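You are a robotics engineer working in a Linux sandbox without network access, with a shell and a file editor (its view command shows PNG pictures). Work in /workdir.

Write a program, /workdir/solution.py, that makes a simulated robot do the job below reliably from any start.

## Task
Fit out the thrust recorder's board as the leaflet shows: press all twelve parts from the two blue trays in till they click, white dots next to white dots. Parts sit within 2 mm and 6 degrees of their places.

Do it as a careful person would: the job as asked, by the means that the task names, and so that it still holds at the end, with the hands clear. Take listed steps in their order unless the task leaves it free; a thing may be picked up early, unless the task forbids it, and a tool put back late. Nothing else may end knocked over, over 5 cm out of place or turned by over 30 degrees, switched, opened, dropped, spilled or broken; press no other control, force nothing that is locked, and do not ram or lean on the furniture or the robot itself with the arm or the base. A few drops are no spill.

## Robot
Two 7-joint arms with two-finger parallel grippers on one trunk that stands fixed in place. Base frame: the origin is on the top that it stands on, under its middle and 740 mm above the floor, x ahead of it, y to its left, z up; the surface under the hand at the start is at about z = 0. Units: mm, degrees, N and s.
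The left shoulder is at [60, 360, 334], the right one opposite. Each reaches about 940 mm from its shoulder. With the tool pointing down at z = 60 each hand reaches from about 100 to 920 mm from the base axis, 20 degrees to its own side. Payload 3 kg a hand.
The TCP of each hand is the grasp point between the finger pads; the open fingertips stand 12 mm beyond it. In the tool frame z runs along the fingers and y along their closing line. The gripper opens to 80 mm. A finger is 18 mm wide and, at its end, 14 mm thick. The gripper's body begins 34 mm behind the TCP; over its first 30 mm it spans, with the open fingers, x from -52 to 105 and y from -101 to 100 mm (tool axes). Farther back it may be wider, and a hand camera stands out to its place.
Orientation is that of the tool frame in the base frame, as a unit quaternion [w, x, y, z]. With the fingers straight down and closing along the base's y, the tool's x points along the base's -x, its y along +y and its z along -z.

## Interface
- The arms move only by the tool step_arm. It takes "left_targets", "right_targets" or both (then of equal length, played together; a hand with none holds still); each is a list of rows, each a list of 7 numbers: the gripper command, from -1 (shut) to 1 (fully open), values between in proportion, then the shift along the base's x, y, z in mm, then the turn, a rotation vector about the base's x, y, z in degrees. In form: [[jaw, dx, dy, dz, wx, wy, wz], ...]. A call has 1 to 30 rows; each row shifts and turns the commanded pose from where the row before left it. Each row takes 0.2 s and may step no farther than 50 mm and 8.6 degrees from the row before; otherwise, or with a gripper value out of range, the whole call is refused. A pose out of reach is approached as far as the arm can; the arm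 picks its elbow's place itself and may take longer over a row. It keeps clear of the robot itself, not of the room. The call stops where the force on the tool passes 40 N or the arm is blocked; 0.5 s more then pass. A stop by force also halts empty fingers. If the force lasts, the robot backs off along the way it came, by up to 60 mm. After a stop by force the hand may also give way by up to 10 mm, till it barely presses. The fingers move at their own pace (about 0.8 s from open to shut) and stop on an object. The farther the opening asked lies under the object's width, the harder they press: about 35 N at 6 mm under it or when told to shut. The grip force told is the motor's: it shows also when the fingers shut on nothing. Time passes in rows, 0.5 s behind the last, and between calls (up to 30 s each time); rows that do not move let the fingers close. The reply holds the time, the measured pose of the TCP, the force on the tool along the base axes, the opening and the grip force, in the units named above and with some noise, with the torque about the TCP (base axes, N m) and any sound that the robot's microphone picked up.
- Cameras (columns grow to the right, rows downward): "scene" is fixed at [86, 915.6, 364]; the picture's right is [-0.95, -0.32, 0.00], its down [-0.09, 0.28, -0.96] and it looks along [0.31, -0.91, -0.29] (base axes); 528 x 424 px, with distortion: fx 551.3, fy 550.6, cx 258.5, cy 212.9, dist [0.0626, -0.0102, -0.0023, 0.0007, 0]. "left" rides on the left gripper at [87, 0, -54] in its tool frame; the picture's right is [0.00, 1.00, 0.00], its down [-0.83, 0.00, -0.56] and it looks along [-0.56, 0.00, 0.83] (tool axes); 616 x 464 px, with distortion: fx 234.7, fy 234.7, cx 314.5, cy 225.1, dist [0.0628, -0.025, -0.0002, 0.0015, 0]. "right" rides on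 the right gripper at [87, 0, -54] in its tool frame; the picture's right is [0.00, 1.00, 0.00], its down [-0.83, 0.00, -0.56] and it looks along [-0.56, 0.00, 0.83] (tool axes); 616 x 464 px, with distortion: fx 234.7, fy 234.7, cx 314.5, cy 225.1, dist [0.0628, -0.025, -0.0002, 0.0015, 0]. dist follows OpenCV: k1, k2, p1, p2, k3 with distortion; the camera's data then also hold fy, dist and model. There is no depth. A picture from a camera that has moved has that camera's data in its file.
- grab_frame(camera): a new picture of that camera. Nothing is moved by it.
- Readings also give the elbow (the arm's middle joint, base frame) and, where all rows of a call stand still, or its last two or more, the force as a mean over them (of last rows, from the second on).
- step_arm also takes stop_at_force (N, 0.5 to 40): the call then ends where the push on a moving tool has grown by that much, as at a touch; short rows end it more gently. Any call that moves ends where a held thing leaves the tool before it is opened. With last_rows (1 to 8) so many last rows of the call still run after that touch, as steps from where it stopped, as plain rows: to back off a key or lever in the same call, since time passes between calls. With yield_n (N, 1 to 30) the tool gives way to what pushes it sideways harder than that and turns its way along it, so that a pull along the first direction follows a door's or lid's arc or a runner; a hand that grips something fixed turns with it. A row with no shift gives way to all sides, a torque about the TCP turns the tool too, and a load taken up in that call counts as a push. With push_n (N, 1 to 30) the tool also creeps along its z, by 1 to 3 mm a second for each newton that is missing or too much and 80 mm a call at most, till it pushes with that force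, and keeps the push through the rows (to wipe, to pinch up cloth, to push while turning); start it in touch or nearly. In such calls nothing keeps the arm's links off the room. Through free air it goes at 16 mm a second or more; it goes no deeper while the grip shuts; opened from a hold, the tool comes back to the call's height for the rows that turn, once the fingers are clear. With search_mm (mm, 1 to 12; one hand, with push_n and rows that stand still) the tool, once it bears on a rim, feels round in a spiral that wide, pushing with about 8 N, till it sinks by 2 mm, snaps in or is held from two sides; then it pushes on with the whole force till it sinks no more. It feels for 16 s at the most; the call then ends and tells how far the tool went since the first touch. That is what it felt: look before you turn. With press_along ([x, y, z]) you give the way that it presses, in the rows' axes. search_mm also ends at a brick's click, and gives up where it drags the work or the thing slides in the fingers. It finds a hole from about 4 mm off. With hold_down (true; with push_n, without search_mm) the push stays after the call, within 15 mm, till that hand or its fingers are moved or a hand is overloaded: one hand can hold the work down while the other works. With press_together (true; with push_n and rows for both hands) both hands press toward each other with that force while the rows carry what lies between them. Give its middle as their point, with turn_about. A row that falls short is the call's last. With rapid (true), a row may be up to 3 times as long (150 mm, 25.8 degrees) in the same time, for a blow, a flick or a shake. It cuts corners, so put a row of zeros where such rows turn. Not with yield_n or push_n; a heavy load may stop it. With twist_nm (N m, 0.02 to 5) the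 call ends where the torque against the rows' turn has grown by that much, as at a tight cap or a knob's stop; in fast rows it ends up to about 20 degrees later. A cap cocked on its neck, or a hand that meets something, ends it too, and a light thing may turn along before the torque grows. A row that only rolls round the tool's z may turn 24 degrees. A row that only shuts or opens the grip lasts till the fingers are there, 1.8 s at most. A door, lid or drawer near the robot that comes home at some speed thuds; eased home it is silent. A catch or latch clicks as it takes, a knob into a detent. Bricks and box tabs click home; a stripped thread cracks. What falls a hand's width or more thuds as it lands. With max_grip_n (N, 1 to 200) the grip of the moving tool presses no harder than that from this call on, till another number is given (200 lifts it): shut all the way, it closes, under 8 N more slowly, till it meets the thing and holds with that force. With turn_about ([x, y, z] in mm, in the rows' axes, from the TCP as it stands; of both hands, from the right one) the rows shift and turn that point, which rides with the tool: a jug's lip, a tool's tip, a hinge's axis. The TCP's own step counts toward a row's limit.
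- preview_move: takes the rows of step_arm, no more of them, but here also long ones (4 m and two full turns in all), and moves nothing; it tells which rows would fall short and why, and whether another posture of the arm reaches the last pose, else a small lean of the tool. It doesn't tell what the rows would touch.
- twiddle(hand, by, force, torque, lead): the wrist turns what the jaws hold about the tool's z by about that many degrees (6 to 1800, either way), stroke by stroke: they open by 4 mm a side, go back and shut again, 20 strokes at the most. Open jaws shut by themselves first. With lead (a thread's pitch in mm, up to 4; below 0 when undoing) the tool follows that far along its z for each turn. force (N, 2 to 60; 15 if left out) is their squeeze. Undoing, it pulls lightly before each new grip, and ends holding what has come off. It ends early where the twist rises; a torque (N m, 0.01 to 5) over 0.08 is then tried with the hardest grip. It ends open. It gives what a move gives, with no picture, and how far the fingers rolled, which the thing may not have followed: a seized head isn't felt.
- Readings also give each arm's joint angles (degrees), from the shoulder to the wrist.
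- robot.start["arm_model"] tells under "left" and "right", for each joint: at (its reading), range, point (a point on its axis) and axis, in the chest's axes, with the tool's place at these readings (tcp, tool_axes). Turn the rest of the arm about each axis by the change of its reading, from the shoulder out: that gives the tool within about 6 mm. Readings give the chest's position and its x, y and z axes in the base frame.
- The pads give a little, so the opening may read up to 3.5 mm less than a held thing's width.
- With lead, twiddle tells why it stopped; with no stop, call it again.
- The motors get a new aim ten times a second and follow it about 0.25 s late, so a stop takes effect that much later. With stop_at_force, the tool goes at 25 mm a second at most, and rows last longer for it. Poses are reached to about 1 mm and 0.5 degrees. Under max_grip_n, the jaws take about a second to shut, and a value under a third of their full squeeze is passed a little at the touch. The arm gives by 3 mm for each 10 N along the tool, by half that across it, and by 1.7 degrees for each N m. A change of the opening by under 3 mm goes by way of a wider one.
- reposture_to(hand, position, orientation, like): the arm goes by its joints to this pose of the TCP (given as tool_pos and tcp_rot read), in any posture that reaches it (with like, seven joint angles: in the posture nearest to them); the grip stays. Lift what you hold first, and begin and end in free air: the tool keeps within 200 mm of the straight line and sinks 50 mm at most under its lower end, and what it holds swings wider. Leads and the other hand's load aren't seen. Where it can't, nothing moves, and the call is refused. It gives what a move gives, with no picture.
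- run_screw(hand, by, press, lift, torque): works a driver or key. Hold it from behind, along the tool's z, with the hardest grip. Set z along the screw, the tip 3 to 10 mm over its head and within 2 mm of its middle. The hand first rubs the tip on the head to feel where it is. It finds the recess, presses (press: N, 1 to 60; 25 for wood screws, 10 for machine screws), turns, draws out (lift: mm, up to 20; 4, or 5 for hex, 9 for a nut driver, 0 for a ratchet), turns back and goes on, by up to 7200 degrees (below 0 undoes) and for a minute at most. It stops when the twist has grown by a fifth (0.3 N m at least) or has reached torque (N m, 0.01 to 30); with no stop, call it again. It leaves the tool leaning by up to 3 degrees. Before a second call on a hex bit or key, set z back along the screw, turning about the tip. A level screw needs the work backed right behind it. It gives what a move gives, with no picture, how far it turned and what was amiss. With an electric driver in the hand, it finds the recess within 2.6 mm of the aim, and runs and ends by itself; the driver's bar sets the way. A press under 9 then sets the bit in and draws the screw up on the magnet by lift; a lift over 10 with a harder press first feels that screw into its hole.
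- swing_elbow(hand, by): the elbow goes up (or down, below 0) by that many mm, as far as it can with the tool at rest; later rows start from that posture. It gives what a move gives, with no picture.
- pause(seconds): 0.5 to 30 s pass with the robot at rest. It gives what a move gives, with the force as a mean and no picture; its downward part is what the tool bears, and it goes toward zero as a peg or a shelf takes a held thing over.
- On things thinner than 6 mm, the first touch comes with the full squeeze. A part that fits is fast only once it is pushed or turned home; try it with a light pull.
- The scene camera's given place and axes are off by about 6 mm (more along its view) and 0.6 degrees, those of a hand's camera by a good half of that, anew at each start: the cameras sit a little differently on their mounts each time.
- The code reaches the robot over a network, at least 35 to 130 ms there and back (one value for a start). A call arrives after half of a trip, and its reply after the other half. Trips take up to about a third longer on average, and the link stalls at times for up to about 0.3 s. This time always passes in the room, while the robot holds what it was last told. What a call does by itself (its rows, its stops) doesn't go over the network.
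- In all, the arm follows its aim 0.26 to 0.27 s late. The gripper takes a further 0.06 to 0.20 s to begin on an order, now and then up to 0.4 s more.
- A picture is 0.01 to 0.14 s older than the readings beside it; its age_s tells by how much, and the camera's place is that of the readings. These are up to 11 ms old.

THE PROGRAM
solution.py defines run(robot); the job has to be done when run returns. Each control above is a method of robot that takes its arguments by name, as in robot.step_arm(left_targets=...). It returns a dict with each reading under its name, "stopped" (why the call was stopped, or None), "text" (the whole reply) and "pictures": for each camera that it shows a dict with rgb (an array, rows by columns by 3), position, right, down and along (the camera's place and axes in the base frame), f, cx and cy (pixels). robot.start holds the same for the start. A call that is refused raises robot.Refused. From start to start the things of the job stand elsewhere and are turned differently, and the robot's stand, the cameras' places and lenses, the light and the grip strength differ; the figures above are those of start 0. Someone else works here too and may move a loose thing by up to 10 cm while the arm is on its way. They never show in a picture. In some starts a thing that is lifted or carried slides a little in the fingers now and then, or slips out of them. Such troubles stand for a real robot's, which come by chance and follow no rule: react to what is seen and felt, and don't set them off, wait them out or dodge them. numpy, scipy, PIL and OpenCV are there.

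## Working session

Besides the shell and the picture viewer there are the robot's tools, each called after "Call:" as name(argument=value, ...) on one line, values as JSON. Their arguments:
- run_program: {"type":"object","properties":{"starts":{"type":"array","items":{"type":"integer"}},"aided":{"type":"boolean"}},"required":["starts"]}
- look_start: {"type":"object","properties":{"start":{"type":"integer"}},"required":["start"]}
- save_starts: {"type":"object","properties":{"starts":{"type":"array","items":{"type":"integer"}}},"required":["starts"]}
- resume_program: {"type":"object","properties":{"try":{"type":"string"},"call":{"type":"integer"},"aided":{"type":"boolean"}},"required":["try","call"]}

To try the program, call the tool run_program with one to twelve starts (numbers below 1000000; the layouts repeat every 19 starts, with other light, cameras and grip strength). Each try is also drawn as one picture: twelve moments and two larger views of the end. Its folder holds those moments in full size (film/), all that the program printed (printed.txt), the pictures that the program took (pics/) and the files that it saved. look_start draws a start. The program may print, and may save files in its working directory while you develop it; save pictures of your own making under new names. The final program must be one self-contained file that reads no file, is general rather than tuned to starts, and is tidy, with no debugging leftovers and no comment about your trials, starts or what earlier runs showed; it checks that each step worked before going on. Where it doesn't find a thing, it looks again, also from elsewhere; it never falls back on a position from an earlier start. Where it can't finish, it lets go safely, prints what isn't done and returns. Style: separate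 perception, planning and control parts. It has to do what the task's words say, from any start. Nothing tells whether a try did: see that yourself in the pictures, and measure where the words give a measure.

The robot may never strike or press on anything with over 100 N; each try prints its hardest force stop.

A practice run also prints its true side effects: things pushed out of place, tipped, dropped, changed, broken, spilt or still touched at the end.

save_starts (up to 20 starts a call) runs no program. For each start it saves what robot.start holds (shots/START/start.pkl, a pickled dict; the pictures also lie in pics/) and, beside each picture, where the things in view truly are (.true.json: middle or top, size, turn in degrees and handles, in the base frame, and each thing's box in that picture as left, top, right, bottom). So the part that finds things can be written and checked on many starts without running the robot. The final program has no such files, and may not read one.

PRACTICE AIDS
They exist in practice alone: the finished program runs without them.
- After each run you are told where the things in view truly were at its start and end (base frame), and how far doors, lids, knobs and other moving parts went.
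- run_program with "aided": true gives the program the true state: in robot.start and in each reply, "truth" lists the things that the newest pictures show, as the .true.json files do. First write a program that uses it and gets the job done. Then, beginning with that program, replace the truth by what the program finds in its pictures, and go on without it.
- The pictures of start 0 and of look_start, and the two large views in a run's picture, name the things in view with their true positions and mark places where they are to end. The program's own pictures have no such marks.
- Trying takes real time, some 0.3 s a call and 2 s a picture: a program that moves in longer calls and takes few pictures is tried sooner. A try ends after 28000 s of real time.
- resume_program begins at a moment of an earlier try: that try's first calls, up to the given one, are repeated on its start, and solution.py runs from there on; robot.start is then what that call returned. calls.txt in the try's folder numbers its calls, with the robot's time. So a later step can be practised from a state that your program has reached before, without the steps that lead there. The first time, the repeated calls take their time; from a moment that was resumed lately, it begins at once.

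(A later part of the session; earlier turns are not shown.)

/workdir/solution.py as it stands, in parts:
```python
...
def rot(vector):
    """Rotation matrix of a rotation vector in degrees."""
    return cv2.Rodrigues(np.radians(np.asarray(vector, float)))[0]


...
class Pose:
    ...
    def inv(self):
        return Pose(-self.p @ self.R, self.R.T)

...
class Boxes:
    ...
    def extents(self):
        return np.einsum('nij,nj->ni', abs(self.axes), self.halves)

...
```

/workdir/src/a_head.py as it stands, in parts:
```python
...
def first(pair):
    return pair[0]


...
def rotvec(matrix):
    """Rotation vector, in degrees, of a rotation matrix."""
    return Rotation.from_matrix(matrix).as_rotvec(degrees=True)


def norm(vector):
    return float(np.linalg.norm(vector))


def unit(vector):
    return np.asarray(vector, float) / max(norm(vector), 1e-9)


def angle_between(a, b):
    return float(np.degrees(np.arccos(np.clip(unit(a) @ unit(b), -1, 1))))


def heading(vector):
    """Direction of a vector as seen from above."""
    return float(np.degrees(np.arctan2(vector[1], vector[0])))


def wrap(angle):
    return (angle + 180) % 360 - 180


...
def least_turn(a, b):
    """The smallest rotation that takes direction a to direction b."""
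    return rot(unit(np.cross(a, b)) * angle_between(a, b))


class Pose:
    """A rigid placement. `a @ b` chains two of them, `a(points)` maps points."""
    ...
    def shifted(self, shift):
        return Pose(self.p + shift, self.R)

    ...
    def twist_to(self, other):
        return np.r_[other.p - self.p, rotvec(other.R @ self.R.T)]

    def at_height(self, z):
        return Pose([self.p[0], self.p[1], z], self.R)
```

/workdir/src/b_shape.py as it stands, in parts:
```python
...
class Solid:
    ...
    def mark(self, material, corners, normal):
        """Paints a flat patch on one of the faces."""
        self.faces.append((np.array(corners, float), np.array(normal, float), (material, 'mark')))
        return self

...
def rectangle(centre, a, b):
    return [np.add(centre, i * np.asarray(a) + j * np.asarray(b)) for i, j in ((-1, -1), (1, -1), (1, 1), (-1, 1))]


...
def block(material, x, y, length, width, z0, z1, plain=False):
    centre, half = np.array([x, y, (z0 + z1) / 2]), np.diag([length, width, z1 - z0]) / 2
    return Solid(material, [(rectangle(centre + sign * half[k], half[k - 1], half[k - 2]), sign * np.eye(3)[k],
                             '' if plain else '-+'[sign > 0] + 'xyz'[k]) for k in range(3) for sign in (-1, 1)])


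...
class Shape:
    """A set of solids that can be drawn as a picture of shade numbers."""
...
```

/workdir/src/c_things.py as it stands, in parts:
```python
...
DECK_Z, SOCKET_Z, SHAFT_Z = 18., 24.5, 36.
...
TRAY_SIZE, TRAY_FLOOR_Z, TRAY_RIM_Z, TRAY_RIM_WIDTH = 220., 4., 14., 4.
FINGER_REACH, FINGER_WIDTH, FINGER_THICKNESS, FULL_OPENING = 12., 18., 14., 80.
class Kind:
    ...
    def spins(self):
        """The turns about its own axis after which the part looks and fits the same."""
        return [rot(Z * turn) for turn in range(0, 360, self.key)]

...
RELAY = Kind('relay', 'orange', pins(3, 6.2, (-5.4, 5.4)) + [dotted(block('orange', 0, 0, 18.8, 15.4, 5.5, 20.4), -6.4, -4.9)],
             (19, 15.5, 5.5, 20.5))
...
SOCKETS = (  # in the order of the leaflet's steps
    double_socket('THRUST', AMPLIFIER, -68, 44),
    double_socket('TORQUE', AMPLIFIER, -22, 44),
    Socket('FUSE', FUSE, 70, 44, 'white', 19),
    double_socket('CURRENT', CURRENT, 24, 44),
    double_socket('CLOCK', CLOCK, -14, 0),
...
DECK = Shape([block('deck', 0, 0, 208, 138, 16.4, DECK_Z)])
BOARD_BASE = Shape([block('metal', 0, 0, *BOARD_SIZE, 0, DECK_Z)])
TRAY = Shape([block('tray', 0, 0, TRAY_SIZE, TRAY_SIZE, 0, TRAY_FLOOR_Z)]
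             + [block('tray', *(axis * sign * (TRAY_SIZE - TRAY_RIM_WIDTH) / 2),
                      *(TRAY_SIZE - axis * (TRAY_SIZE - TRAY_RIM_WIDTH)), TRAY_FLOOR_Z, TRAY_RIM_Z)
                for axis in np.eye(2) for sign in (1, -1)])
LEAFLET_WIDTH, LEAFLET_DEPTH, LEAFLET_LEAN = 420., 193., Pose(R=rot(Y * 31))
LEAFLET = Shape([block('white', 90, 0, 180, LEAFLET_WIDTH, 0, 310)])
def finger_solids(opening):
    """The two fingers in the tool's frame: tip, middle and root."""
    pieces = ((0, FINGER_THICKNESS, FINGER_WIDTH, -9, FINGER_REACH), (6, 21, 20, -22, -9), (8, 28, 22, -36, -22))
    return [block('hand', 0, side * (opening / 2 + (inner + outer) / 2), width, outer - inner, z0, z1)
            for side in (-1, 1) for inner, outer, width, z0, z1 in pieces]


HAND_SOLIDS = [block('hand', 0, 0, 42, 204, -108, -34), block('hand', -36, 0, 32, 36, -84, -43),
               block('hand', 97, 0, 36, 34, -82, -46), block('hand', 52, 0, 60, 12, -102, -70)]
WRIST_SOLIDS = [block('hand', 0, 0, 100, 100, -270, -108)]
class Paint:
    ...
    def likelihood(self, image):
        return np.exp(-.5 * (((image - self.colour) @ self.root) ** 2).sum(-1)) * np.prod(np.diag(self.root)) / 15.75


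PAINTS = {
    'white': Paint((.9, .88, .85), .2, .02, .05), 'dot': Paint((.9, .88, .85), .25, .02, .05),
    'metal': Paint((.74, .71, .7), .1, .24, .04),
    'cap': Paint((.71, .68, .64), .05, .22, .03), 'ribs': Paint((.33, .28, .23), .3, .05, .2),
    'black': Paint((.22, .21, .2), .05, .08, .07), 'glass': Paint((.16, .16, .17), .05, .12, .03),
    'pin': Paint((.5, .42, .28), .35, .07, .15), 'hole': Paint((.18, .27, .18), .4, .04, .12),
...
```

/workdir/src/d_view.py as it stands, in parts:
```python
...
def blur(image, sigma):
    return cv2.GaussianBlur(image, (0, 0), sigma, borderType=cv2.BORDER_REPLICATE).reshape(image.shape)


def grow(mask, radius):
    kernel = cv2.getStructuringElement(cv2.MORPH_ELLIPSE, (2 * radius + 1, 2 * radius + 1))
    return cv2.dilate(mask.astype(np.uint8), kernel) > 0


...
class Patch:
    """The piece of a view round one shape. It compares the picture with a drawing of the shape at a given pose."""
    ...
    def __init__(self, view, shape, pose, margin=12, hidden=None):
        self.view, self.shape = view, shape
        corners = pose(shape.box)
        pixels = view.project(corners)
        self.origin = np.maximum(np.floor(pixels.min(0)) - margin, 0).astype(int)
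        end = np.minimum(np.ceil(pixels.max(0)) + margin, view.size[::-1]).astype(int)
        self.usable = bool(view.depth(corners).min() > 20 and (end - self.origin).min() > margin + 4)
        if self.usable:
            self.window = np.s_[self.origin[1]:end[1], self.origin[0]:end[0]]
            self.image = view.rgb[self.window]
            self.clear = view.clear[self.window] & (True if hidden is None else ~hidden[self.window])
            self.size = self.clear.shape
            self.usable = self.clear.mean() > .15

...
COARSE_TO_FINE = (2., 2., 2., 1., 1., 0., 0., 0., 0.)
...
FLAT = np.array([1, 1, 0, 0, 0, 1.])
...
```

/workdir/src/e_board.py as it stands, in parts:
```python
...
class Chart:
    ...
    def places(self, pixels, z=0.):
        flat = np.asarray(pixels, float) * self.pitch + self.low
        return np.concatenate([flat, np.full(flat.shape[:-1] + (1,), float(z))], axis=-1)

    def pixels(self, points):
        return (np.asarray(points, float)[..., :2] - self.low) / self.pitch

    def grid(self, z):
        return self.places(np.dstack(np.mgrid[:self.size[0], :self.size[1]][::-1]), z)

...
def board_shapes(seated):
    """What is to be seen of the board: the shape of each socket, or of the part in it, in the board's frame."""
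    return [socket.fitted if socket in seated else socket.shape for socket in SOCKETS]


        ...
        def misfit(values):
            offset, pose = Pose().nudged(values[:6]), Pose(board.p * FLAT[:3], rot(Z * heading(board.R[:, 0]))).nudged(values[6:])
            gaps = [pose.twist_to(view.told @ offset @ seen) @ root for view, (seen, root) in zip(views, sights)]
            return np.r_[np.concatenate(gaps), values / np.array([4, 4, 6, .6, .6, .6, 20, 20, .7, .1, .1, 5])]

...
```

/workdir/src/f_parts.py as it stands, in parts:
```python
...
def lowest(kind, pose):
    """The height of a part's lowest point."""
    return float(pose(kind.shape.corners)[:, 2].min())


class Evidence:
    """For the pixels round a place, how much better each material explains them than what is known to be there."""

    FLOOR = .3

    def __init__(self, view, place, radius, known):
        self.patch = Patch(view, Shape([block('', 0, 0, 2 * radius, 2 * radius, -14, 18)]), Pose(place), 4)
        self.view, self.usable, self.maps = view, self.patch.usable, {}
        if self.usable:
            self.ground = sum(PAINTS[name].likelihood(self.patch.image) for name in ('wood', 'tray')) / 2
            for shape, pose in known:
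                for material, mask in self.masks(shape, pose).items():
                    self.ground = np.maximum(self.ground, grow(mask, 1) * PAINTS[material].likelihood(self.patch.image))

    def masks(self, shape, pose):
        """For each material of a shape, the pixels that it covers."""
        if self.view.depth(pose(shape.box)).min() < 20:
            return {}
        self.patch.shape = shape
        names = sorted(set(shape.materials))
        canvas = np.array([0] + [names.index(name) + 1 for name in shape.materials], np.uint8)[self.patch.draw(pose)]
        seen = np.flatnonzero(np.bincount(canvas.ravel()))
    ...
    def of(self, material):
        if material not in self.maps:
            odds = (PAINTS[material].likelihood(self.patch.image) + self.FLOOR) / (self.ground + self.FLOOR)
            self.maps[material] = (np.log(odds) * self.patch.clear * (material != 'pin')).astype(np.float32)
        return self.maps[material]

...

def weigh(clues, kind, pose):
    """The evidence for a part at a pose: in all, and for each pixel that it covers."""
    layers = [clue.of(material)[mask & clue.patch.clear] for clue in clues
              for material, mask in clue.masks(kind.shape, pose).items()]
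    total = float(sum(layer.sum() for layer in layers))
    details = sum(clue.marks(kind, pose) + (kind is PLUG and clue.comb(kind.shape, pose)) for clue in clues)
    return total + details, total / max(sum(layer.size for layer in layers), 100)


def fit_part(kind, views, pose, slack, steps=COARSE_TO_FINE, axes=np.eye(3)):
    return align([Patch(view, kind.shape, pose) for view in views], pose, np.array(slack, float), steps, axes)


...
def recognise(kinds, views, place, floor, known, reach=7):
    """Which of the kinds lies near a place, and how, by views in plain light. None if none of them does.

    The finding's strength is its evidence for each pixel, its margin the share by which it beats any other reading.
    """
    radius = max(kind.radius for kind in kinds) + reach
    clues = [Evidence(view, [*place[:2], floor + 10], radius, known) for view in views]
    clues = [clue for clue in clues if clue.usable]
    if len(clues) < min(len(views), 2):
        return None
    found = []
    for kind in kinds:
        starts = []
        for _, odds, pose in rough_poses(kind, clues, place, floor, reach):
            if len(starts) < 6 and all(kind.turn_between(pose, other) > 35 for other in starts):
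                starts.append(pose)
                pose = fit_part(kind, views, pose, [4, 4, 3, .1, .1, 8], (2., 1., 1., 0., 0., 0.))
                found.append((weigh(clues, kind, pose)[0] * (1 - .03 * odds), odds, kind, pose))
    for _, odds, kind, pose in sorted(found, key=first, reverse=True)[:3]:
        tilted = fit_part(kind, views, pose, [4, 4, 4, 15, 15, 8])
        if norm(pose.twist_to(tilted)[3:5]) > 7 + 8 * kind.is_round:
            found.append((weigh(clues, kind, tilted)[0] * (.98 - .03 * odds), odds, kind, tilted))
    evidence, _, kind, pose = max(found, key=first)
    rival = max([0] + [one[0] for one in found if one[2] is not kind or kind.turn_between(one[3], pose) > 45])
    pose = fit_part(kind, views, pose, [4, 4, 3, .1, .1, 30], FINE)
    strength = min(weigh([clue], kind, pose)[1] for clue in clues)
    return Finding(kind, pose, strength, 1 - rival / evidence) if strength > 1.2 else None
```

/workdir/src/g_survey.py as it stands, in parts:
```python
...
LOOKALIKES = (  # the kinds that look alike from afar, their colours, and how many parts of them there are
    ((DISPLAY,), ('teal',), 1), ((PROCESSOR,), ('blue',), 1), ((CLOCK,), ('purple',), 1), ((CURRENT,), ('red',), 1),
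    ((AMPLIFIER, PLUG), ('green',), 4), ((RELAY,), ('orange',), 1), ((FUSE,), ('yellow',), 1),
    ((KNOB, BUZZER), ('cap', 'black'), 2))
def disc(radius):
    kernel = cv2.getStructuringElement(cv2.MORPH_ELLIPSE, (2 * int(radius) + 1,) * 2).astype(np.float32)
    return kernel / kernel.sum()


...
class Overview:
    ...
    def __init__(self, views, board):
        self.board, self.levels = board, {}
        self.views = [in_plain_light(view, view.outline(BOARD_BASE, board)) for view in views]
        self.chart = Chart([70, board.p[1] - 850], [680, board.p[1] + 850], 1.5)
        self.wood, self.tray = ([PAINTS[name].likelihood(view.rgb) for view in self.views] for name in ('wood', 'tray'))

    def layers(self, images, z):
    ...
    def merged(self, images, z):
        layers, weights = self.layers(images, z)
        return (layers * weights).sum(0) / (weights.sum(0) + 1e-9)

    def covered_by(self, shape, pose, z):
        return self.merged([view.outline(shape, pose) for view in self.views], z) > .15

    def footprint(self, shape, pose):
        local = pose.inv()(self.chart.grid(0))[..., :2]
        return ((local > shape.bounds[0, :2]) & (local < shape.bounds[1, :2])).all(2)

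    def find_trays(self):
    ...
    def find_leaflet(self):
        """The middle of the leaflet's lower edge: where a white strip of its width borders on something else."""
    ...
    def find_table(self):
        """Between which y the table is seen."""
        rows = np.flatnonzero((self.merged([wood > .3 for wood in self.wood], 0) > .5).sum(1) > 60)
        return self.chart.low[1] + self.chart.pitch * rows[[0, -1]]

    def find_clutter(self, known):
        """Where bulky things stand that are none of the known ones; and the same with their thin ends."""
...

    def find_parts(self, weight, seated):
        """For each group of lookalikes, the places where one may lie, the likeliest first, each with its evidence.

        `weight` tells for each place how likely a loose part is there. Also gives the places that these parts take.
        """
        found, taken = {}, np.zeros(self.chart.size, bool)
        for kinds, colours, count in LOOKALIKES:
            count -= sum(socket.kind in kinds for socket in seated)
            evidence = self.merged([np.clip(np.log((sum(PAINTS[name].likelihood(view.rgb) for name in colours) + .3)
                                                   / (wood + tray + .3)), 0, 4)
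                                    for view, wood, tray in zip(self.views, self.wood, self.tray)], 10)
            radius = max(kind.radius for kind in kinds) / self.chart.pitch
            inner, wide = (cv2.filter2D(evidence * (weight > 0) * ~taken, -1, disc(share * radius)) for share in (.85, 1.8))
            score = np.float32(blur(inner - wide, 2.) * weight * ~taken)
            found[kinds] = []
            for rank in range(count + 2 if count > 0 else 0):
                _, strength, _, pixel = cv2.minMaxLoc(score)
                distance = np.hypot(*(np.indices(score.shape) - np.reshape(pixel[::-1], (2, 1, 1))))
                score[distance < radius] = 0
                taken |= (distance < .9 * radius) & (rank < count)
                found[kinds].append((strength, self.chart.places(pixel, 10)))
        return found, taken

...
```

View /workdir/dev/v.png

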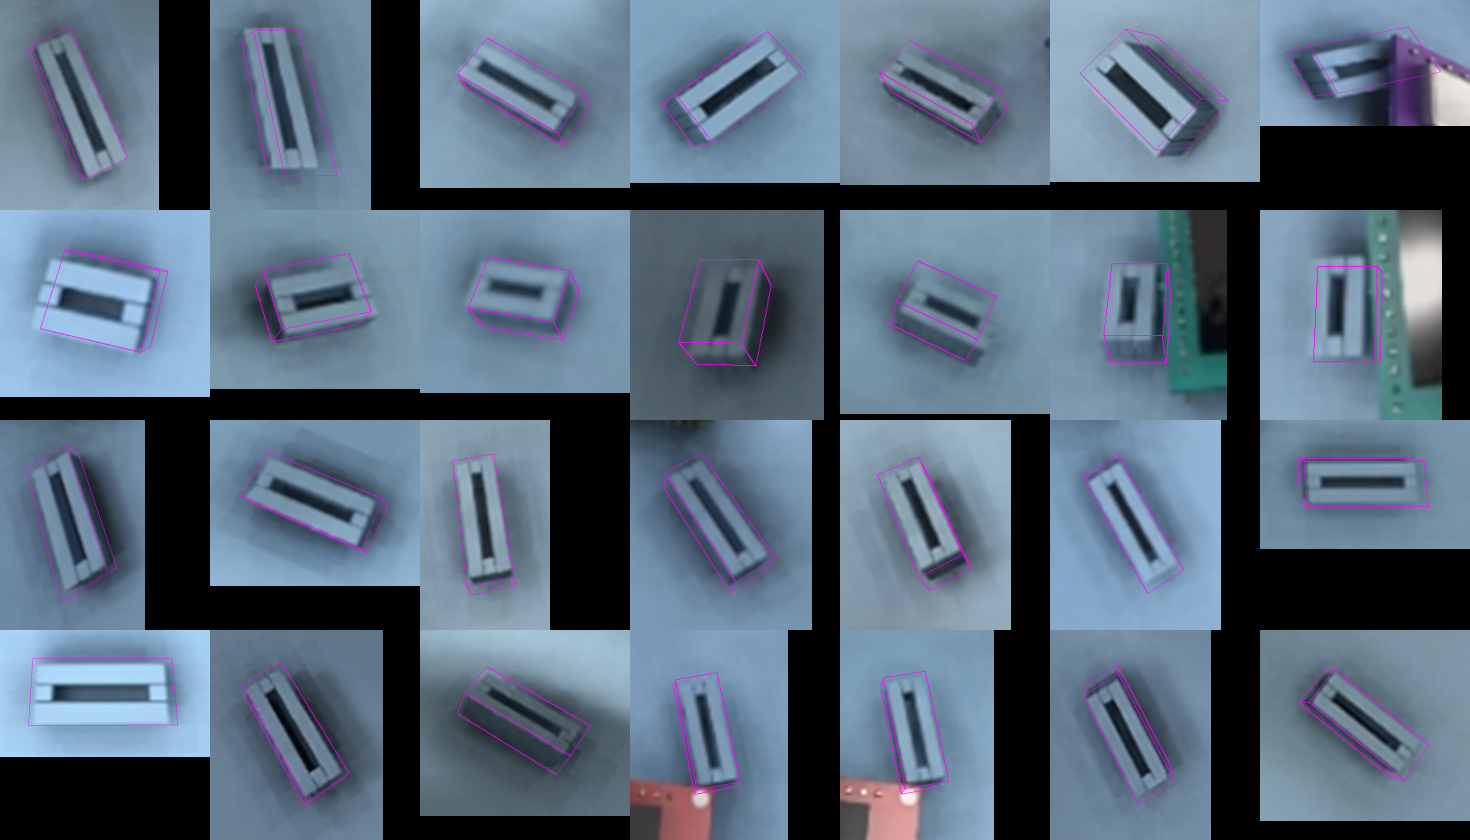

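```bash
cd /workdir && export OMP_NUM_THREADS=1 OPENBLAS_NUM_THREADS=1 && python3 - <<'E'
s=open('src/c_things.py').read()
s=s.replace('''LEAFLET_WIDTH, LEAFLET_DEPTH,''','''TRAY_STANDS = (Shape([block('tray', 60 * sign, 42 * sign, 24, 9, TRAY_FLOOR_Z, 11.5) for sign in (1, -1)]),
               Shape([block('tray', 60 * sign, -42 * sign, 9, 24, TRAY_FLOOR_Z, 11.5) for sign in (1, -1)]))
LEAFLET_WIDTH, LEAFLET_DEPTH,''')
open('src/c_things.py','w').write(s)

s=open('src/d_view.py').read()
s=s.replace("(end - self.origin).min() > margin + 4)","(end - self.origin).min() > min(margin, 12) + 4)")
open('src/d_view.py','w').write(s)

s=open('src/f_parts.py').read()
s=s.replace('''    """For the pixels round a place, how much better each material explains them than what is known to be there."""

    FLOOR = .3

    def __init__(self, view, place, radius, known):
        self.patch = Patch(view, Shape([block('', 0, 0, 2 * radius, 2 * radius, -14, 18)]), Pose(place), 4)
        self.view, self.usable, self.maps = view, self.patch.usable, {}
        if self.usable:
            self.ground = sum(PAINTS[name].likelihood(self.patch.image) for name in ('wood', 'tray')) / 2
            for shape, pose in known:
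                for material, mask in self.masks(shape, pose).items():
                    self.ground = np.maximum(self.ground, grow(mask, 1) * PAINTS[material].likelihood(self.patch.image))
''','''    """For the pixels of a patch, how much better each material explains them than what is known to be there."""

    FLOOR = .3

    def __init__(self, patch, known):
        self.patch, self.view, self.maps = patch, patch.view, {}
        self.ground = sum(PAINTS[name].likelihood(patch.image) for name in ('wood', 'tray')) / 2
        for shape, pose in known:
            for material, mask in self.masks(shape, pose).items():
                near = grow(mask, 2)
                self.ground[near] = np.maximum(self.ground[near], PAINTS[material].likelihood(patch.image[near]))
''')
s=s.replace('''def weigh(clues''','''def gather(views, place, radius, known):
    """The evidence round a place in each of the views that show it."""
    room = Shape([block('', 0, 0, 2 * radius, 2 * radius, -14, 18)])
    return [Evidence(patch, known) for patch in (Patch(view, room, Pose(place), 4) for view in views) if patch.usable]


def weigh(clues''')
s=s.replace('''    radius = max(kind.radius for kind in kinds) + reach
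    clues = [Evidence(view, [*place[:2], floor + 10], radius, known) for view in views]
    clues = [clue for clue in clues if clue.usable]
''','''    clues = gather(views, [*place[:2], floor + 10], max(kind.radius for kind in kinds) + reach, known)
''')
s=s.replace("    recognise.tried = found\n","")
s+='''

def refit(kind, views, pose, known, slack):
    """A part's pose by new views, given a close one; and the strength of the evidence for it in the last view."""
    pose = fit_part(kind, views, pose, slack)
    return pose, weigh(gather(views[-1:], pose(kind.shape.middle), kind.radius + 3, known), kind, pose)[1]


def find_roll(kind, views, pose):
    """Turns a round part about its axis to where the views show its dot."""
    clues = gather(views, pose(kind.shape.middle), kind.radius + 3, ())
    return max((pose @ Pose(R=rot(Z * roll)) for roll in range(0, 360, 10)),
               key=lambda turned: sum(clue.marks(kind, turned) for clue in clues))


def fit_grip(view, kind, grip):
    """A held part's pose in the tool's frame, given the one it had.

    One view tells little about distance, so the part is taken to sit as deep as before unless it has clearly slid.
    """
    pose = view.tool @ grip
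    loose = fit_part(kind, [view], pose, [4, 1.5, 4, 1, 15, 2], (3., 3.) + COARSE_TO_FINE, view.tool.R)
    change = grip.twist_to(view.tool.inv() @ loose)
    if norm(change[[0, 2]]) < 1.6 and abs(change[4]) < 4:
        loose = fit_part(kind, [view], pose, [1, 1, .15, .3, 1, .7], COARSE_TO_FINE, view.tool.R)
    return view.tool.inv() @ loose
'''
open('src/f_parts.py','w').write(s)

s=open('src/g_survey.py').read()
s=s.replace('''        self.wood, self.tray = ([PAINTS[name].likelihood(view.rgb) for view in self.views] for name in ('wood', 'tray'))
''','''        self.wood, self.tray = ([PAINTS[name].likelihood(view.rgb) for view in self.views] for name in ('wood', 'tray'))
''')
i=s.index("    def find_parts")
s=s[:i]+'''    def find_parts(self, weight, known, seated):
        """For each group of lookalikes, the places where one may lie: (evidence, kinds, place, is among the likeliest).

        `weight` tells for each place how likely a loose part is there.
        """
        clues = [Evidence(Patch(view, DECK, Pose(view.camera.p * FLAT[:3]), 1000), known) for view in self.views]
        in_the_open = cv2.filter2D(self.merged([clue.ground > .3 for clue in clues], 10), -1, disc(22))
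        weight = weight * np.clip(4 * in_the_open - 1.8, 0, 1) * np.clip(10 * self.levels[10][1].sum(0), 0, 1)
        found, free = [], weight > 0
        for kinds, colours, count in LOOKALIKES:
            count -= sum(socket.kind in kinds for socket in seated)
            if count <= 0:
                continue
            evidence = self.merged([np.clip(np.max([clue.of(name) for name in colours], axis=0), 0, 4) for clue in clues], 10)
            radius = max(kind.radius for kind in kinds) / self.chart.pitch
            inner, wide = (cv2.filter2D(evidence * free, -1, disc(share * radius)) for share in (.85, 1.8))
            score = np.float32(blur(inner - wide, 2.) * weight * free)
            for rank in range(count + 3):
                _, strength, _, pixel = cv2.minMaxLoc(score)
                distance = np.hypot(*(np.indices(score.shape) - np.reshape(pixel[::-1], (2, 1, 1))))
                score[distance < radius] = 0
                free &= (distance > .9 * radius) | (rank >= count)
                found.append((strength, kinds, self.chart.places(pixel, 10), rank < count))
        return found

    def find_stands(self, tray):
        """Which slotted stands a tray has, and how they are turned: the choice that lies on the darkest places."""
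        dark = self.merged([np.clip(1 - view.rgb[..., 2] / PAINTS['tray'].colour[2], 0, .3) for view in self.views], 10)
        choices = [(stands, tray @ Pose(R=rot(Z * turn))) for stands in TRAY_STANDS for turn in (0, 90)]

        def darkness(choice):
            under = self.footprint(*choice)
            return dark[under].mean() - dark[grow(under, 7) & ~grow(under, 4)].mean()

        return max(choices, key=darkness)
'''
s=s.replace('''        local = pose.inv()(self.chart.grid(0))[..., :2]
        return ((local > shape.bounds[0, :2]) & (local < shape.bounds[1, :2])).all(2)
''','''        mask = np.zeros(self.chart.size, np.uint8)
        for low, high in zip(shape.low, shape.high):
            corners = pose(rectangle((low + high) / 2, X * (high - low) / 2, Y * (high - low) / 2))
            cv2.fillConvexPoly(mask, np.round(self.chart.pixels(corners)).astype(np.int32), 1)
        return mask > 0
''')
open('src/g_survey.py','w').write(s)
E
cat > src/m_room.py <<'E'


# ======================================================================================================================
# Planning: what stands where
# ======================================================================================================================

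class Boxes:
    """A set of boxes, each with its middle, its axes (as columns) and its half sizes."""

    def __init__(self, middles=(), axes=(), halves=()):
        self.middles, self.halves = np.reshape(middles, (-1, 3)), np.reshape(halves, (-1, 3))
        self.axes = np.reshape(axes, (-1, 3, 3))
        self.extents = np.einsum('nij,nj->ni', abs(self.axes), self.halves)

    @classmethod
    def between(cls, low, high, margin=0.):
        low, high = np.reshape(low, (-1, 3)), np.reshape(high, (-1, 3))
        return cls((low + high) / 2, [np.eye(3)] * len(low), (high - low) / 2 + margin)

    @classmethod
    def round(cls, shape, margin=0.):
        return cls.between(shape.low, shape.high, margin)

    @classmethod
    def column(cls, place, radius, z0, z1):
        return cls([[*place[:2], (z0 + z1) / 2]] * 3, [rot(Z * turn) for turn in (0, 60, 120)],
                   [[radius, .58 * radius, (z1 - z0) / 2]] * 3)

    @classmethod
    def rod(cls, start, end):
        return cls((start + end) / 2, least_turn(Z, end - start), [2, 2, norm(end - start) / 2])

    def at(self, pose):
        return Boxes(pose(self.middles), pose.R @ self.axes, self.halves)

    def __add__(self, other):
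        return Boxes(*(np.concatenate(pair) for pair in zip((self.middles, self.axes, self.halves),
                                                            (other.middles, other.axes, other.halves))))

    def bottom(self):
        return float((self.middles - self.extents)[:, 2].min())

    def gap(self, other, enough=10.):
        """A lower bound of the distance between the two sets, up to `enough`; below zero where they overlap."""
        apart = abs(self.middles[:, None] - other.middles) - self.extents[:, None] - other.extents
        i, j = np.nonzero(apart.max(2) < enough)
        if not len(i):
            return enough
        one, two = self.axes[i].transpose(0, 2, 1), other.axes[j].transpose(0, 2, 1)
        lines = np.concatenate([one, two, np.cross(one[:, :, None], two[:, None]).reshape(-1, 9, 3)], axis=1)
        lengths = np.linalg.norm(lines, axis=2)
        gaps = (abs(lines @ (self.middles[i] - other.middles[j])[..., None])
                - abs(lines @ self.axes[i]) @ self.halves[i][..., None]
                - abs(lines @ other.axes[j]) @ other.halves[j][..., None])[..., 0]
        return min(enough, float(np.where(lengths > .05, gaps / np.maximum(lengths, .05), -np.inf).max(1).min()))


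SHOULDERS = {'left': np.array([60., 360, 334]), 'right': np.array([60., -360, 334])}
ROBOT_BOXES = (Boxes.column(SHOULDERS['left'], 72, 0, 400) + Boxes.column(SHOULDERS['right'], 72, 0, 400)
               + Boxes.between([-100, -70, 0], [65, 70, 900]))
HAND_BOXES = Boxes.round(Shape(HAND_SOLIDS), 2.) + Boxes.round(Shape(WRIST_SOLIDS), 5.)
CLUTTER_HEIGHT = 80.


@functools.lru_cache(maxsize=None)
def hand_boxes(opening):
    return Boxes.round(Shape(finger_solids(opening))) + HAND_BOXES


def boxes_over(mask, chart, height, band=10):
    """Boxes of one height that cover a mask on a chart."""
    lows, highs = [], []
    for column in range(0, mask.shape[1], band):
        steps = np.flatnonzero(np.diff(np.r_[0, mask[:, column:column + band].any(1), 0]))
        for start, end in steps.reshape(-1, 2):
            used = column + np.flatnonzero(mask[start:end, column:column + band].any(0))
            lows.append(chart.places([used[0], start]))
            highs.append(chart.places([used[-1], end], height))
    return Boxes.between(lows, highs, 5.)


class Part:
    """A loose part: at first only a place and the kinds that it may be, after a close look its kind and pose."""

    def __init__(self, kinds, place, is_likely=True):
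        self.kinds, self.place, self.is_likely = kinds, place, is_likely
        self.pose, self.views = None, []

    @property
    def kind(self):
        return self.kinds[0]

    def identify(self, kind, pose, views):
        self.kinds, self.place, self.is_likely = (kind,), pose(kind.shape.middle), True
        self.pose, self.views = pose, views

    def boxes(self):
        if self.pose is None:
            return Boxes.column(self.place, max(kind.radius for kind in self.kinds) + 2, 0, 26)
        return Boxes.between(*self.kind.shape.bounds, .3).at(self.pose)


class Scene:
    """All that is known about the table."""

    def __init__(self):
        self.board, self.leaflet, self.seated = None, None, []
        self.trays, self.parts = [], []
        self.bulky, self.small = ROBOT_BOXES, Boxes()

    def note_leaflet(self, overview, margin):
        self.leaflet = overview.find_leaflet()
        self.bulky = (ROBOT_BOXES + Boxes.round(LEAFLET, margin).at(self.leaflet @ LEAFLET_LEAN)
                      + Boxes.between([LEAFLET_DEPTH + 15, -2000, 0], [600, 2000, 2000]).at(self.leaflet))

    def note_all(self, overview):
        """Takes in all that a new survey shows."""
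        self.note_leaflet(overview, 4.)
        self.trays = overview.find_trays()
        self.small = Boxes()
        for tray in self.trays:
            stands, pose = overview.find_stands(tray)
            self.small += Boxes.between(TRAY.low[1:], TRAY.high[1:], .3).at(tray) + Boxes.round(stands, .3).at(pose)
        leaflet = grow(overview.covered_by(LEAFLET, self.leaflet @ LEAFLET_LEAN, 10), 2)
        board = grow(overview.footprint(BOARD_BASE, self.board), 2)
        trays = [grow(overview.footprint(TRAY, tray), 5) for tray in self.trays]
        bulk, clutter = overview.find_clutter(np.any([leaflet, grow(board, 5)] + trays, axis=0))
        right, left = overview.find_table()
        self.bulky += (boxes_over(clutter, overview.chart, CLUTTER_HEIGHT)
                       + Boxes.between([[-500, left, 0], [-500, right - 500, 0]], [[900, left + 500, 2000], [900, right, 2000]]))
        weight = np.select([leaflet | bulk, grow(clutter, 5), board], [0, .2, .5], 1)
        found = sorted(overview.find_parts(weight, self.known(), self.seated), key=first, reverse=True)
        self.parts = [Part(kinds, place, is_likely) for strength, kinds, place, is_likely in found if strength > .08]

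    def known(self, without=None):
        """The shapes and poses of the board and of the parts that have been looked at closely."""
        return ([(shape, self.board) for shape in [BOARD_BASE, DECK] + board_shapes(self.seated)]
                + [(part.kind.shape, part.pose) for part in self.parts if part.pose and part is not without])

    def obstacles(self, without=None):
        """All that a hand must keep clear of, but for one part or socket. The table and the trays' floors are left out."""
        boxes = self.bulky + self.small
        if self.board:
            shapes = [BOARD_BASE] + [shape for socket, shape in zip(SOCKETS, board_shapes(self.seated)) if socket is not without]
            boxes += Boxes.between([shape.bounds[0] for shape in shapes], [shape.bounds[1] for shape in shapes]).at(self.board)
        return sum((part.boxes() for part in self.parts if part.is_likely and part is not without), boxes)

    def floor_at(self, place):
        """The height of what a part at this place would stand on."""
        def is_over(shape, pose):
            return bool((abs(pose.inv()(place)[:2]) < shape.bounds[1, :2]).all())

        on_tray = any(is_over(TRAY, tray) for tray in self.trays)
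        return self.board.p[2] + (DECK_Z if is_over(BOARD_BASE, self.board) else TRAY_FLOOR_Z if on_tray else 0)


# ======================================================================================================================
# Planning: ways for the hands
# ======================================================================================================================

DOWN = np.diag([-1., 1, -1])
WRIST_MIDDLE, WRIST_RANGE = {'left': -45., 'right': 45.}, 160.
NEAREST_REACH, FARTHEST_REACH = 252., 790.


def side_of(hand):
    return np.sign(SHOULDERS[hand][1])


def other_hand(hand):
    return 'left' if hand == 'right' else 'right'


def hand_turn(yaw, tilt=0., roll=0.):
    """The tool's axes: fingers down, tilted with the camera's side down, rolled with one finger down, and turned."""
    return rot(Z * yaw) @ rot(X * roll) @ rot(-Y * tilt) @ DOWN


def yaw_of(pose):
    return heading(pose.R[:, 1]) - 90


def bearing(hand, point):
    return heading(point - SHOULDERS[hand])


def wrist_turn(hand, pose):
    """How far the wrist is turned from the middle of its range."""
    return wrap(yaw_of(pose) - bearing(hand, pose.p) - WRIST_MIDDLE[hand])


def radius_of(hand, pose):
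    """How far the wrist stands out from the shoulder, as seen from above."""
    return norm((pose.p - 200 * pose.R[:, 2] - SHOULDERS[hand])[:2])


def strain(hand, pose):
    """How awkward a pose is for an arm: nothing in the middle of its reach, infinite beyond it."""
    radius, turn = radius_of(hand, pose), abs(wrist_turn(hand, pose))
    if not NEAREST_REACH < radius < FARTHEST_REACH or turn > WRIST_RANGE:
        return np.inf
    return (turn / 130) ** 4 + max(0, 310 - radius) / 30 + max(0, radius - 560) / 100


def sweep(hand, start, end, pace=20., turn=4.):
    """Poses from one to another, on a way that keeps off the shoulder and doesn't wind the wrist up."""
    shoulder = SHOULDERS[hand]
    turns = [wrist_turn(hand, pose) + WRIST_MIDDLE[hand] for pose in (start, end)]
    leans = [rotvec(rot(-Z * yaw_of(pose)) @ pose.R @ DOWN) for pose in (start, end)]
    least = min(norm((pose.p - shoulder)[:2]) for pose in (start, end))
    swing = abs(turns[1] - turns[0] + wrap(bearing(hand, end.p) - bearing(hand, start.p))) + norm(leans[1] - leans[0])
    count = int(np.ceil(max(norm(end.p - start.p) / pace, swing / turn, 1)))
    poses = []
    for share in np.arange(1, count) / count:
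        out = start.p + share * (end.p - start.p) - shoulder
        out[:2] *= max(1, min(least, 320) / norm(out[:2]))
        yaw = heading(out) + turns[0] + share * (turns[1] - turns[0])
        poses.append(Pose(shoulder + out, rot(Z * yaw) @ rot(leans[0] + share * (leans[1] - leans[0])) @ DOWN))
    return poses + [end]


def through(hand, marks, **steps):
    return [pose for a, b in zip(marks, marks[1:]) if norm(a.twist_to(b)) > .01 for pose in sweep(hand, a, b, **steps)] or marks[-1:]


def marks_between(start, end, height):
    """Up, over and down."""
    return [start, start.at_height(max(height, start.p[2])), end.at_height(max(height, end.p[2])), end]


def routes(hand, start, end, body, obstacles):
    """Ways between two poses on which the body keeps clear: straight, else up and over, else by the middle of the reach."""
    def clearance(pose):
        boxes = body.at(pose)
        return min(boxes.gap(obstacles), boxes.bottom() - 20)

    needed = min(8., clearance(start) - .5, clearance(end) - .5)
    choices = [marks_between(start, end, height) for height in (0,) * (norm(end.p - start.p) < 120) + (100, 160, 240, 340)]
    ahead = np.mean([bearing(hand, pose.p) for pose in (start, end)])
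    for height in (170, 330):
        middle = Pose(SHOULDERS[hand] * FLAT[:3] + rot(Z * ahead) @ [350, 0, height], hand_turn(ahead + WRIST_MIDDLE[hand]))
        marks = marks_between(start, end, 100)
        choices.append(marks[:2] + [middle] + marks[2:])
    tried = set()
    for marks in choices:
        heights = tuple(round(mark.p[2]) for mark in marks)
        if heights not in tried:
            tried.add(heights)
            way = through(hand, marks)
            if all(clearance(pose) > needed for pose in way):
                yield way[::-2][::-1]
E
cat > src/n_sight.py <<'E'


# ======================================================================================================================
# Planning: where to look from
# ======================================================================================================================

EYE_PLACE, EYE_SLANT = np.array([87., 0, -54]), 34.


def vantage(target, yaw, tilt, slant, distance, aside=0.):
    """The tool's pose from which its camera sees a target from that distance, and that far from straight above."""
    turn = hand_turn(yaw, tilt)
    return Pose(target - distance * hand_turn(yaw, slant) @ rot(X * aside)[:, 2] - turn @ EYE_PLACE, turn)


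def overhead_poses(y, xs=(390, 350, 310)):
    """Poses for a look straight down from high above, the best first."""
    return [vantage(np.array([x, y, 0]), 0, -EYE_SLANT, 0, 340) for x in xs]


def parking_pose(hand, board):
    side = side_of(hand)
    return Pose([430, side * max(300, 340 + side * (board.p[1] if board else 0)), 470], DOWN)


def calibration_poses(hand, board):
    """For each of several quite different views of the board, the poses that would do, the best first."""
    ahead = bearing(hand, board.p) / 3
    wishes = ((0, -32, 0, 50), (0, 8, 0, -50), (-75, -15, 0, 0), (-35, -30, -40, -40), (35, 0, -20, 40), (75, -15, 0, 0))
    return [[vantage(board.p + [x, y, DECK_Z], ahead + yaw * share, tilt, tilt + EYE_SLANT - 4, distance)
             for distance, share in ((155, 1), (185, 1), (185, .6), (230, .6))] for yaw, tilt, x, y in wishes]


def close_poses(scene, tools, target, misfit, liked):
    """Hands and poses for a close look at a place, the best first.

    `tools` has each hand's present pose, `misfit` tells by how many degrees a direction to look from is off the wish.
    """
    choices = []
    for yaw, tilt, dip, aside, distance in itertools.product(range(-180, 180, 30), (12, 0, -20, -35, -50), (4, -12, -30),
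                                                             (0, 25, -25), (130, 170, 220)):
        pose = vantage(target, yaw, tilt, tilt + EYE_SLANT + dip, distance, aside)
        direction = pose(EYE_PLACE) - target
        if angle_between(direction, Z) < 52:
            cost = misfit(direction) / 7 + (distance - 130) / 25 + (abs(dip) + abs(aside)) / 30 + abs(tilt + 10) / 40
            for hand, tool in tools.items():
                swing = abs(wrist_turn(hand, pose) - wrist_turn(hand, tool))
                choices.append((cost + strain(hand, pose) + swing / 120 + 3 * (hand != liked), hand, pose))
    obstacles, seen = scene.obstacles(), collections.Counter()
    for cost, hand, pose in sorted(choices, key=first):
        body, eye, turn = hand_boxes(FULL_OPENING).at(pose), pose(EYE_PLACE), (hand, *pose.R.round(2).flat)
        if (np.isfinite(cost) and seen[turn] < 2 and body.bottom() > 30 and body.gap(obstacles) > 6
                and Boxes.rod(eye, target + 20 * unit(eye - target)).gap(scene.bulky) > 0):
            seen[turn] += 1
            yield hand, pose
E
cat > src/o_holds.py <<'E'


# ======================================================================================================================
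# Planning: how to hold a part
# ======================================================================================================================

class Hold:
    """A way to hold a part: the tool's pose in the part's frame, the width held and the opening to come in with."""

    def __init__(self, tool, width, play, cost):
        self.tool, self.width, self.cost = tool, width, cost
        self.opening = int(round(width + 2 * play))


def extent(kind, direction):
    """Half the size of a part's body along a direction of its own frame."""
    half = np.ptp(kind.body, axis=0) / 2
    if kind.is_round:
        return half[0] * norm(direction[:2]) + half[2] * abs(direction[2])
    return half @ abs(direction)


def upper_side(kind, pose):
    """The side of a part that faces up, as a direction in its own frame."""
    up = pose.R[2]
    if kind.is_round and abs(up[2]) < .7:
        return unit(up * [1, 1, 0])
    axis = abs(up * [1, 1, 1 + .6 * kind.is_flat]).argmax()
    return np.eye(3)[axis] * np.sign(up[axis])


def closing_lines(kind, side):
    """The directions in which the fingers can close when they come from that side."""
    if abs(side[2]) > .7:
        return [rot(Z * turn)[:, 1] for turn in range(0, 360, 15 if kind.is_round else 90)]
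    return [np.cross(side, Z), np.cross(Z, side), Z, -Z]


def hold_at(kind, side, line, bite, slide=0., tilt=0., play=4., cost=0.):
    """Fingers that come from a side, close along a line and reach `bite` past the body's near face."""
    across = np.cross(side, line)
    turn = np.array([across, line, -side]).T @ rot(-Y * tilt)
    lowest_corner = FINGER_REACH * abs(turn[:, 2] @ side) + FINGER_WIDTH / 2 * abs(turn[:, 0] @ side)
    place = (kind.body.mean(0) + side * (extent(kind, side) - bite + lowest_corner)
             + across * (slide - 9 * turn[:, 2] @ across))
    width = 2 * extent(kind, line)
    if abs(line[2]) > .7:
        place, width = place - Z * (kind.body[:, 2].mean() - kind.height / 2), kind.height
    return Hold(Pose(place, turn), width, play, cost)


def bites(kind, side):
    """How far the fingers may reach down a part, the firmest first."""
    if kind.is_flat and abs(side[2]) > .7:
        return [4.3] if side[2] > 0 else [4.3, 2.6]
    full = 2 * extent(kind, side) - (1.5 if abs(side[2]) > .7 else .9)
    shallow = (9.5,) if kind.is_round and abs(side[2]) < .7 else (6.5, 3.8)
    return [min(full, 12.)] + [bite for bite in shallow if bite < full - 1]


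def holds(kind, side, tilts, farthest):
    """The holds on a part from one side with these tilts, off its middle by so much at most; the best first."""
    found = []
    for line in closing_lines(kind, side):
        room = extent(kind, np.cross(side, line))
        steps = [step for step in (3, 6, 9, 13) if step <= min(farthest, room + 2 * (not kind.is_round))]
        for (rank, bite), slide, tilt, play in itertools.product(enumerate(bites(kind, side)), [0] + steps + [-step for step in steps],
                                                                 tilts, (4., 2.)):
            cost = (rank + abs(slide) / 4 + abs(tilt) / 12 + (4 - play) / 1.5 + 4 * (abs(line[2]) > .7)
                    + (extent(kind, line) > room + 1) * (2 if room < 4 else .5))
            deeper = kind.is_flat * (side[2] > .7) * min(abs(tilt) / 12, 3)
            found.append(hold_at(kind, side, line, bite + deeper, slide, tilt, play, cost))
    return sorted(found, key=lambda hold: hold.cost)


def handover_holds(kind, side):
    """Pairs of holds for turning a part pins-down: one hand has it from the given side, the other takes it from above."""
    pairs, half = [], extent(kind, Z)
    for line, flip, play in itertools.product(closing_lines(kind, side), (1, -1), (4., 2.)):
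        if abs(line[2]) > .7:
            continue
        cost = (4 - play) / 1.5
        if kind.is_flat:
            givers = [hold_at(kind, side, line, bite, play=play) for bite in bites(kind, side)] * int(side[2] < -.7)
            taker = hold_at(kind, Z, flip * np.cross(Z, line), bites(kind, Z)[0])
        else:
            taker = hold_at(kind, Z, flip * line, half - .5)
            if side[2] < -.7:
                givers = [hold_at(kind, side, line, half - 1, play=play)]
            else:
                camera_up = np.cross(side, line)[2]
                givers = [hold_at(kind, side, line, bites(kind, side)[0], -camera_up * (FINGER_WIDTH / 2 + 1), play=play)]
                cost += 2 * (camera_up > 0) + (taker.tool.R[:, 0] @ side > 0)
        for rank, giver in enumerate(givers):
            if HAND_BOXES.at(giver.tool).gap(HAND_BOXES.at(taker.tool)) > 2:
                giver.cost = cost + rank
                pairs.append((giver, taker))
    return sorted(pairs, key=lambda pair: pair[0].cost)


def meeting_poses(giver_hand, giver, taker):
    """Poses of a part in mid-air at which the two hands, leaning toward each other, could both hold it."""
    one, two = -giver.tool.R[:, 2], -taker.tool.R[:, 2]
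    toward = unit(one - two)
    if norm(one + two) > .5:
        ups, heights = [unit(one + two)], (140, 220)
    else:
        cameras = giver.tool.R[:, 0] + taker.tool.R[:, 0]
        ups, heights = [unit(cameras if norm(cameras) > .5 else giver.tool.R[:, 0]) * sign for sign in (1, -1)], (200, 300)
    for spin, z, x, up in itertools.product((0, 25, -25, 50, -50), heights, (400, 350, 300), ups):
        outward = rot(Z * spin) @ Y * side_of(giver_hand)
        turn = np.array([outward, Z, np.cross(outward, Z)]).T @ np.array([toward, up, np.cross(toward, up)])
        yield Pose([x, 0, z], turn)
E
cat > src/p_plans.py <<'E'


# ======================================================================================================================
# Planning: what to do with a part. Each function gives its choices, the best first; the arm's reach is asked later.
# ======================================================================================================================

def approach(tool):
    """The poses by which a hand leaves a part that it has gripped: straight up, then back along its fingers."""
    lifted = tool.shifted(16 * Z)
    return [lifted, lifted.shifted(26 * unit(Z - tool.R[:, 2]))]


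def room_for(tool, opening, obstacles, floor=0.):
    """How much room the open hand has at a pose and on its way there; below zero if it would touch something."""
    body = hand_boxes(opening)
    if body.at(tool).bottom() < floor + .3:
        return -1.
    room = body.at(tool).gap(obstacles)
    return room if room < 0 else min([room] + [body.at(pose).gap(obstacles) for pose in approach(tool)])


def tightness(room):
    return np.inf if room < .4 else max(0., 3 - room) * .7


def pick_choices(scene, part, options):
    """Those of the holds that a hand can take on a part where it lies: (cost, hand, hold)."""
    obstacles, floor = scene.obstacles(part), lowest(part.kind, part.pose)
    choices, counts = [], collections.Counter()
    for hold in options:
        tool, turn = part.pose @ hold.tool, tuple(hold.tool.R.round(2).flat)
        strains = {hand: strain(hand, tool) for hand in SHOULDERS}
        if counts[turn] < 6 and min(strains.values()) < np.inf and tool.R[2, 2] < -.5:
            cost = hold.cost + tightness(room_for(tool, hold.opening, obstacles, floor))
            counts[turn] += cost < np.inf
            choices += [(cost + strains[hand], hand, hold) for hand in SHOULDERS if cost + strains[hand] < np.inf]
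    return sorted(choices, key=first)


def one_of_each_turn(choices):
    """The best choice for each hand and each way of turning it."""
    best = {}
    for choice in sorted(choices, key=first):
        best.setdefault((choice[1], *choice[2].tool.R.round(2).flat), choice)
    return [choice[1:] for choice in best.values()]


def seat_choices(scene, socket, hand, grip, opening):
    """The poses of the part, in the board's frame, at which a hand with that grip can seat it: (cost, pose)."""
    obstacles = scene.obstacles(socket)
    choices = []
    for spin in socket.kind.spins():
        seat = socket.seat @ Pose(R=spin)
        tool = scene.board @ seat @ grip.inv()
        cost = strain(hand, tool)
        if cost < np.inf:
            choices.append((cost + tightness(room_for(tool, opening, obstacles) + .5), seat))
    return sorted((choice for choice in choices if choice[0] < np.inf), key=first)


def direct_plans(scene, part, socket, liked):
    """Ways for one hand to take an upright part and seat it: (hand, hold, the tool's pose at the socket)."""
    plans = []
    for cost, hand, hold in pick_choices(scene, part, holds(part.kind, Z, (0, 12, -12), 3))[:60]:
        for more, seat in seat_choices(scene, socket, hand, hold.tool.inv(), hold.opening)[:1]:
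            plans.append((cost + more + .7 * (hand != liked), hand, hold, scene.board @ seat @ hold.tool))
    return one_of_each_turn(plans)[:12]


def handover_plans(scene, part, socket):
    """Ways to turn a part pins-down between the hands: (first hand, its hold, the other's hold, where they meet, seats)."""
    pairs = dict(handover_holds(part.kind, upper_side(part.kind, part.pose)))
    obstacles, plans = scene.obstacles(part), []
    for cost, hand, giver in pick_choices(scene, part, list(pairs)):
        taker, other = pairs[giver], other_hand(hand)
        seats = seat_choices(scene, socket, other, taker.tool.inv(), taker.opening)[:1]
        if not seats and not (part.kind.is_flat or part.kind.is_round or part.kind is RELAY):
            continue
        meetings = (meeting for meeting in meeting_poses(hand, giver, taker) if all(
            abs(wrist_turn(name, meeting @ hold.tool)) < WRIST_RANGE
            and (hand_boxes(hold.opening) + HAND_BOXES.at(Pose([-20, 0, -80]))).at(meeting @ hold.tool).gap(obstacles) > 8
            for name, hold in ((hand, giver), (other, taker))))
        ends = [scene.board @ seat @ taker.tool for _, seat in seats]
        for rank, meeting in enumerate(itertools.islice(meetings, 0, 24, 3)):
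            plans.append((cost + (seats[0][0] if seats else 4) + rank, hand, giver, taker, meeting, ends))
    return [plan[1:] for plan in sorted(plans, key=first)[:40]]


def move_plans(scene, part):
    """Any way at all to take a part, so as to put it down where there is more room: (hand, hold)."""
    options = holds(part.kind, upper_side(part.kind, part.pose), (0, 15, -15, 30, -30, 45, -45), 13)
    return one_of_each_turn(pick_choices(scene, part, options))[:30]


def resting_tools(scene, hand, tool, kind, grip, opening):
    """Poses of the tool at which a held part lies level at a roomy place, with the side up that the hand came from."""
    side = upper_side(kind, Pose(R=DOWN) @ grip)
    rest = least_turn(side, Z) if side[2] > -.7 else rot(X * 180)
    obstacles, spots = scene.obstacles(), []
    for x, y in itertools.product(range(190, 470, 20), range(-330, 340, 20)):
        spot = np.array([x, y + scene.board.p[1] / 2, 0.])
        if (Boxes.column(spot, kind.radius + 24, 0, 50) + Boxes.column(spot, 115, 55, 130)).gap(obstacles, 1.) > 0:
            strains = [min(3, strain(name, Pose(spot, hand_turn(bearing(name, spot) + WRIST_MIDDLE[name])))) for name in SHOULDERS]
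            spots.append((sum(strains) + norm((spot - tool.p)[:2]) / 300, spot))
    for _, spot in sorted(spots, key=first)[:40:4]:
        choices = []
        for turn in range(0, 360, 45):
            lying = Pose(R=rot(Z * (heading(scene.board.R[:, 0]) + turn)) @ rest)
            lying = lying.shifted(spot - lying(kind.shape.middle) * FLAT[:3] + Z * (scene.floor_at(spot) - lowest(kind, lying)))
            goal = lying @ grip.inv()
            if room_for(goal, opening, obstacles, -5) > 3:
                choices.append((strain(hand, goal) + abs(wrist_turn(hand, goal)) / 100 + abs(wrap(turn)) / 200, goal))
        yield from (goal for cost, goal in sorted(choices, key=first)[:2] if cost < np.inf)


def drag_plans(scene, part):
    """Ways to draw a part out of a corner under the shut fingertips: (hand, the tool's pose on the part, the shift)."""
    obstacles, own = scene.obstacles(part), part.boxes()
    top = part.pose(part.kind.shape.corners)[:, 2].max()
    middle = np.r_[part.pose(part.kind.body.mean(0))[:2], top]
    nearest = min(SHOULDERS.values(), key=lambda shoulder: norm(shoulder - middle))
    shifts = []
    for turn in range(0, 360, 15):
        shift = rot(Z * turn) @ X * 28
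        rooms = [own.at(Pose(share * shift)).gap(obstacles, 20.) for share in (0, .3, .6, 1)]
        if min(rooms[1:]) > min(rooms[0], 1.) - .5:
            outward = unit((middle - nearest) * FLAT[:3]) @ shift * (norm((middle - nearest)[:2]) < 270)
            shifts.append((rooms[-1] + outward, shift))
    plans = []
    for rank, (_, shift) in enumerate(sorted(shifts, key=first, reverse=True)[:3]):
        for yaw, tilt, roll, ahead in itertools.product(range(0, 360, 30), (0, -25, -45, 25, 45), (0, 25, -25), (0, 6)):
            turn = hand_turn(yaw, tilt, roll)
            tips = rectangle(FINGER_REACH * Z, FINGER_WIDTH / 2 * X, FINGER_THICKNESS * Y) @ turn.T
            tool = Pose(middle + ahead * unit(shift) - tips[tips[:, 2] < tips[:, 2].min() + 1].mean(0), turn)
            strains = {hand: strain(hand, tool) for hand in SHOULDERS}
            if min(strains.values()) < np.inf and min(room_for(pose, 0, obstacles) for pose in (tool, tool.shifted(shift))) > .2:
                plans += [(strains[hand] + rank / 2 + abs(tilt) / 15 + abs(roll) / 8 + ahead / 4, hand, tool, shift)
                          for hand in SHOULDERS if strains[hand] < np.inf]
    return [plan[1:] for plan in sorted(plans, key=first)[:120:2]]
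E
```

```text
(no output)
```

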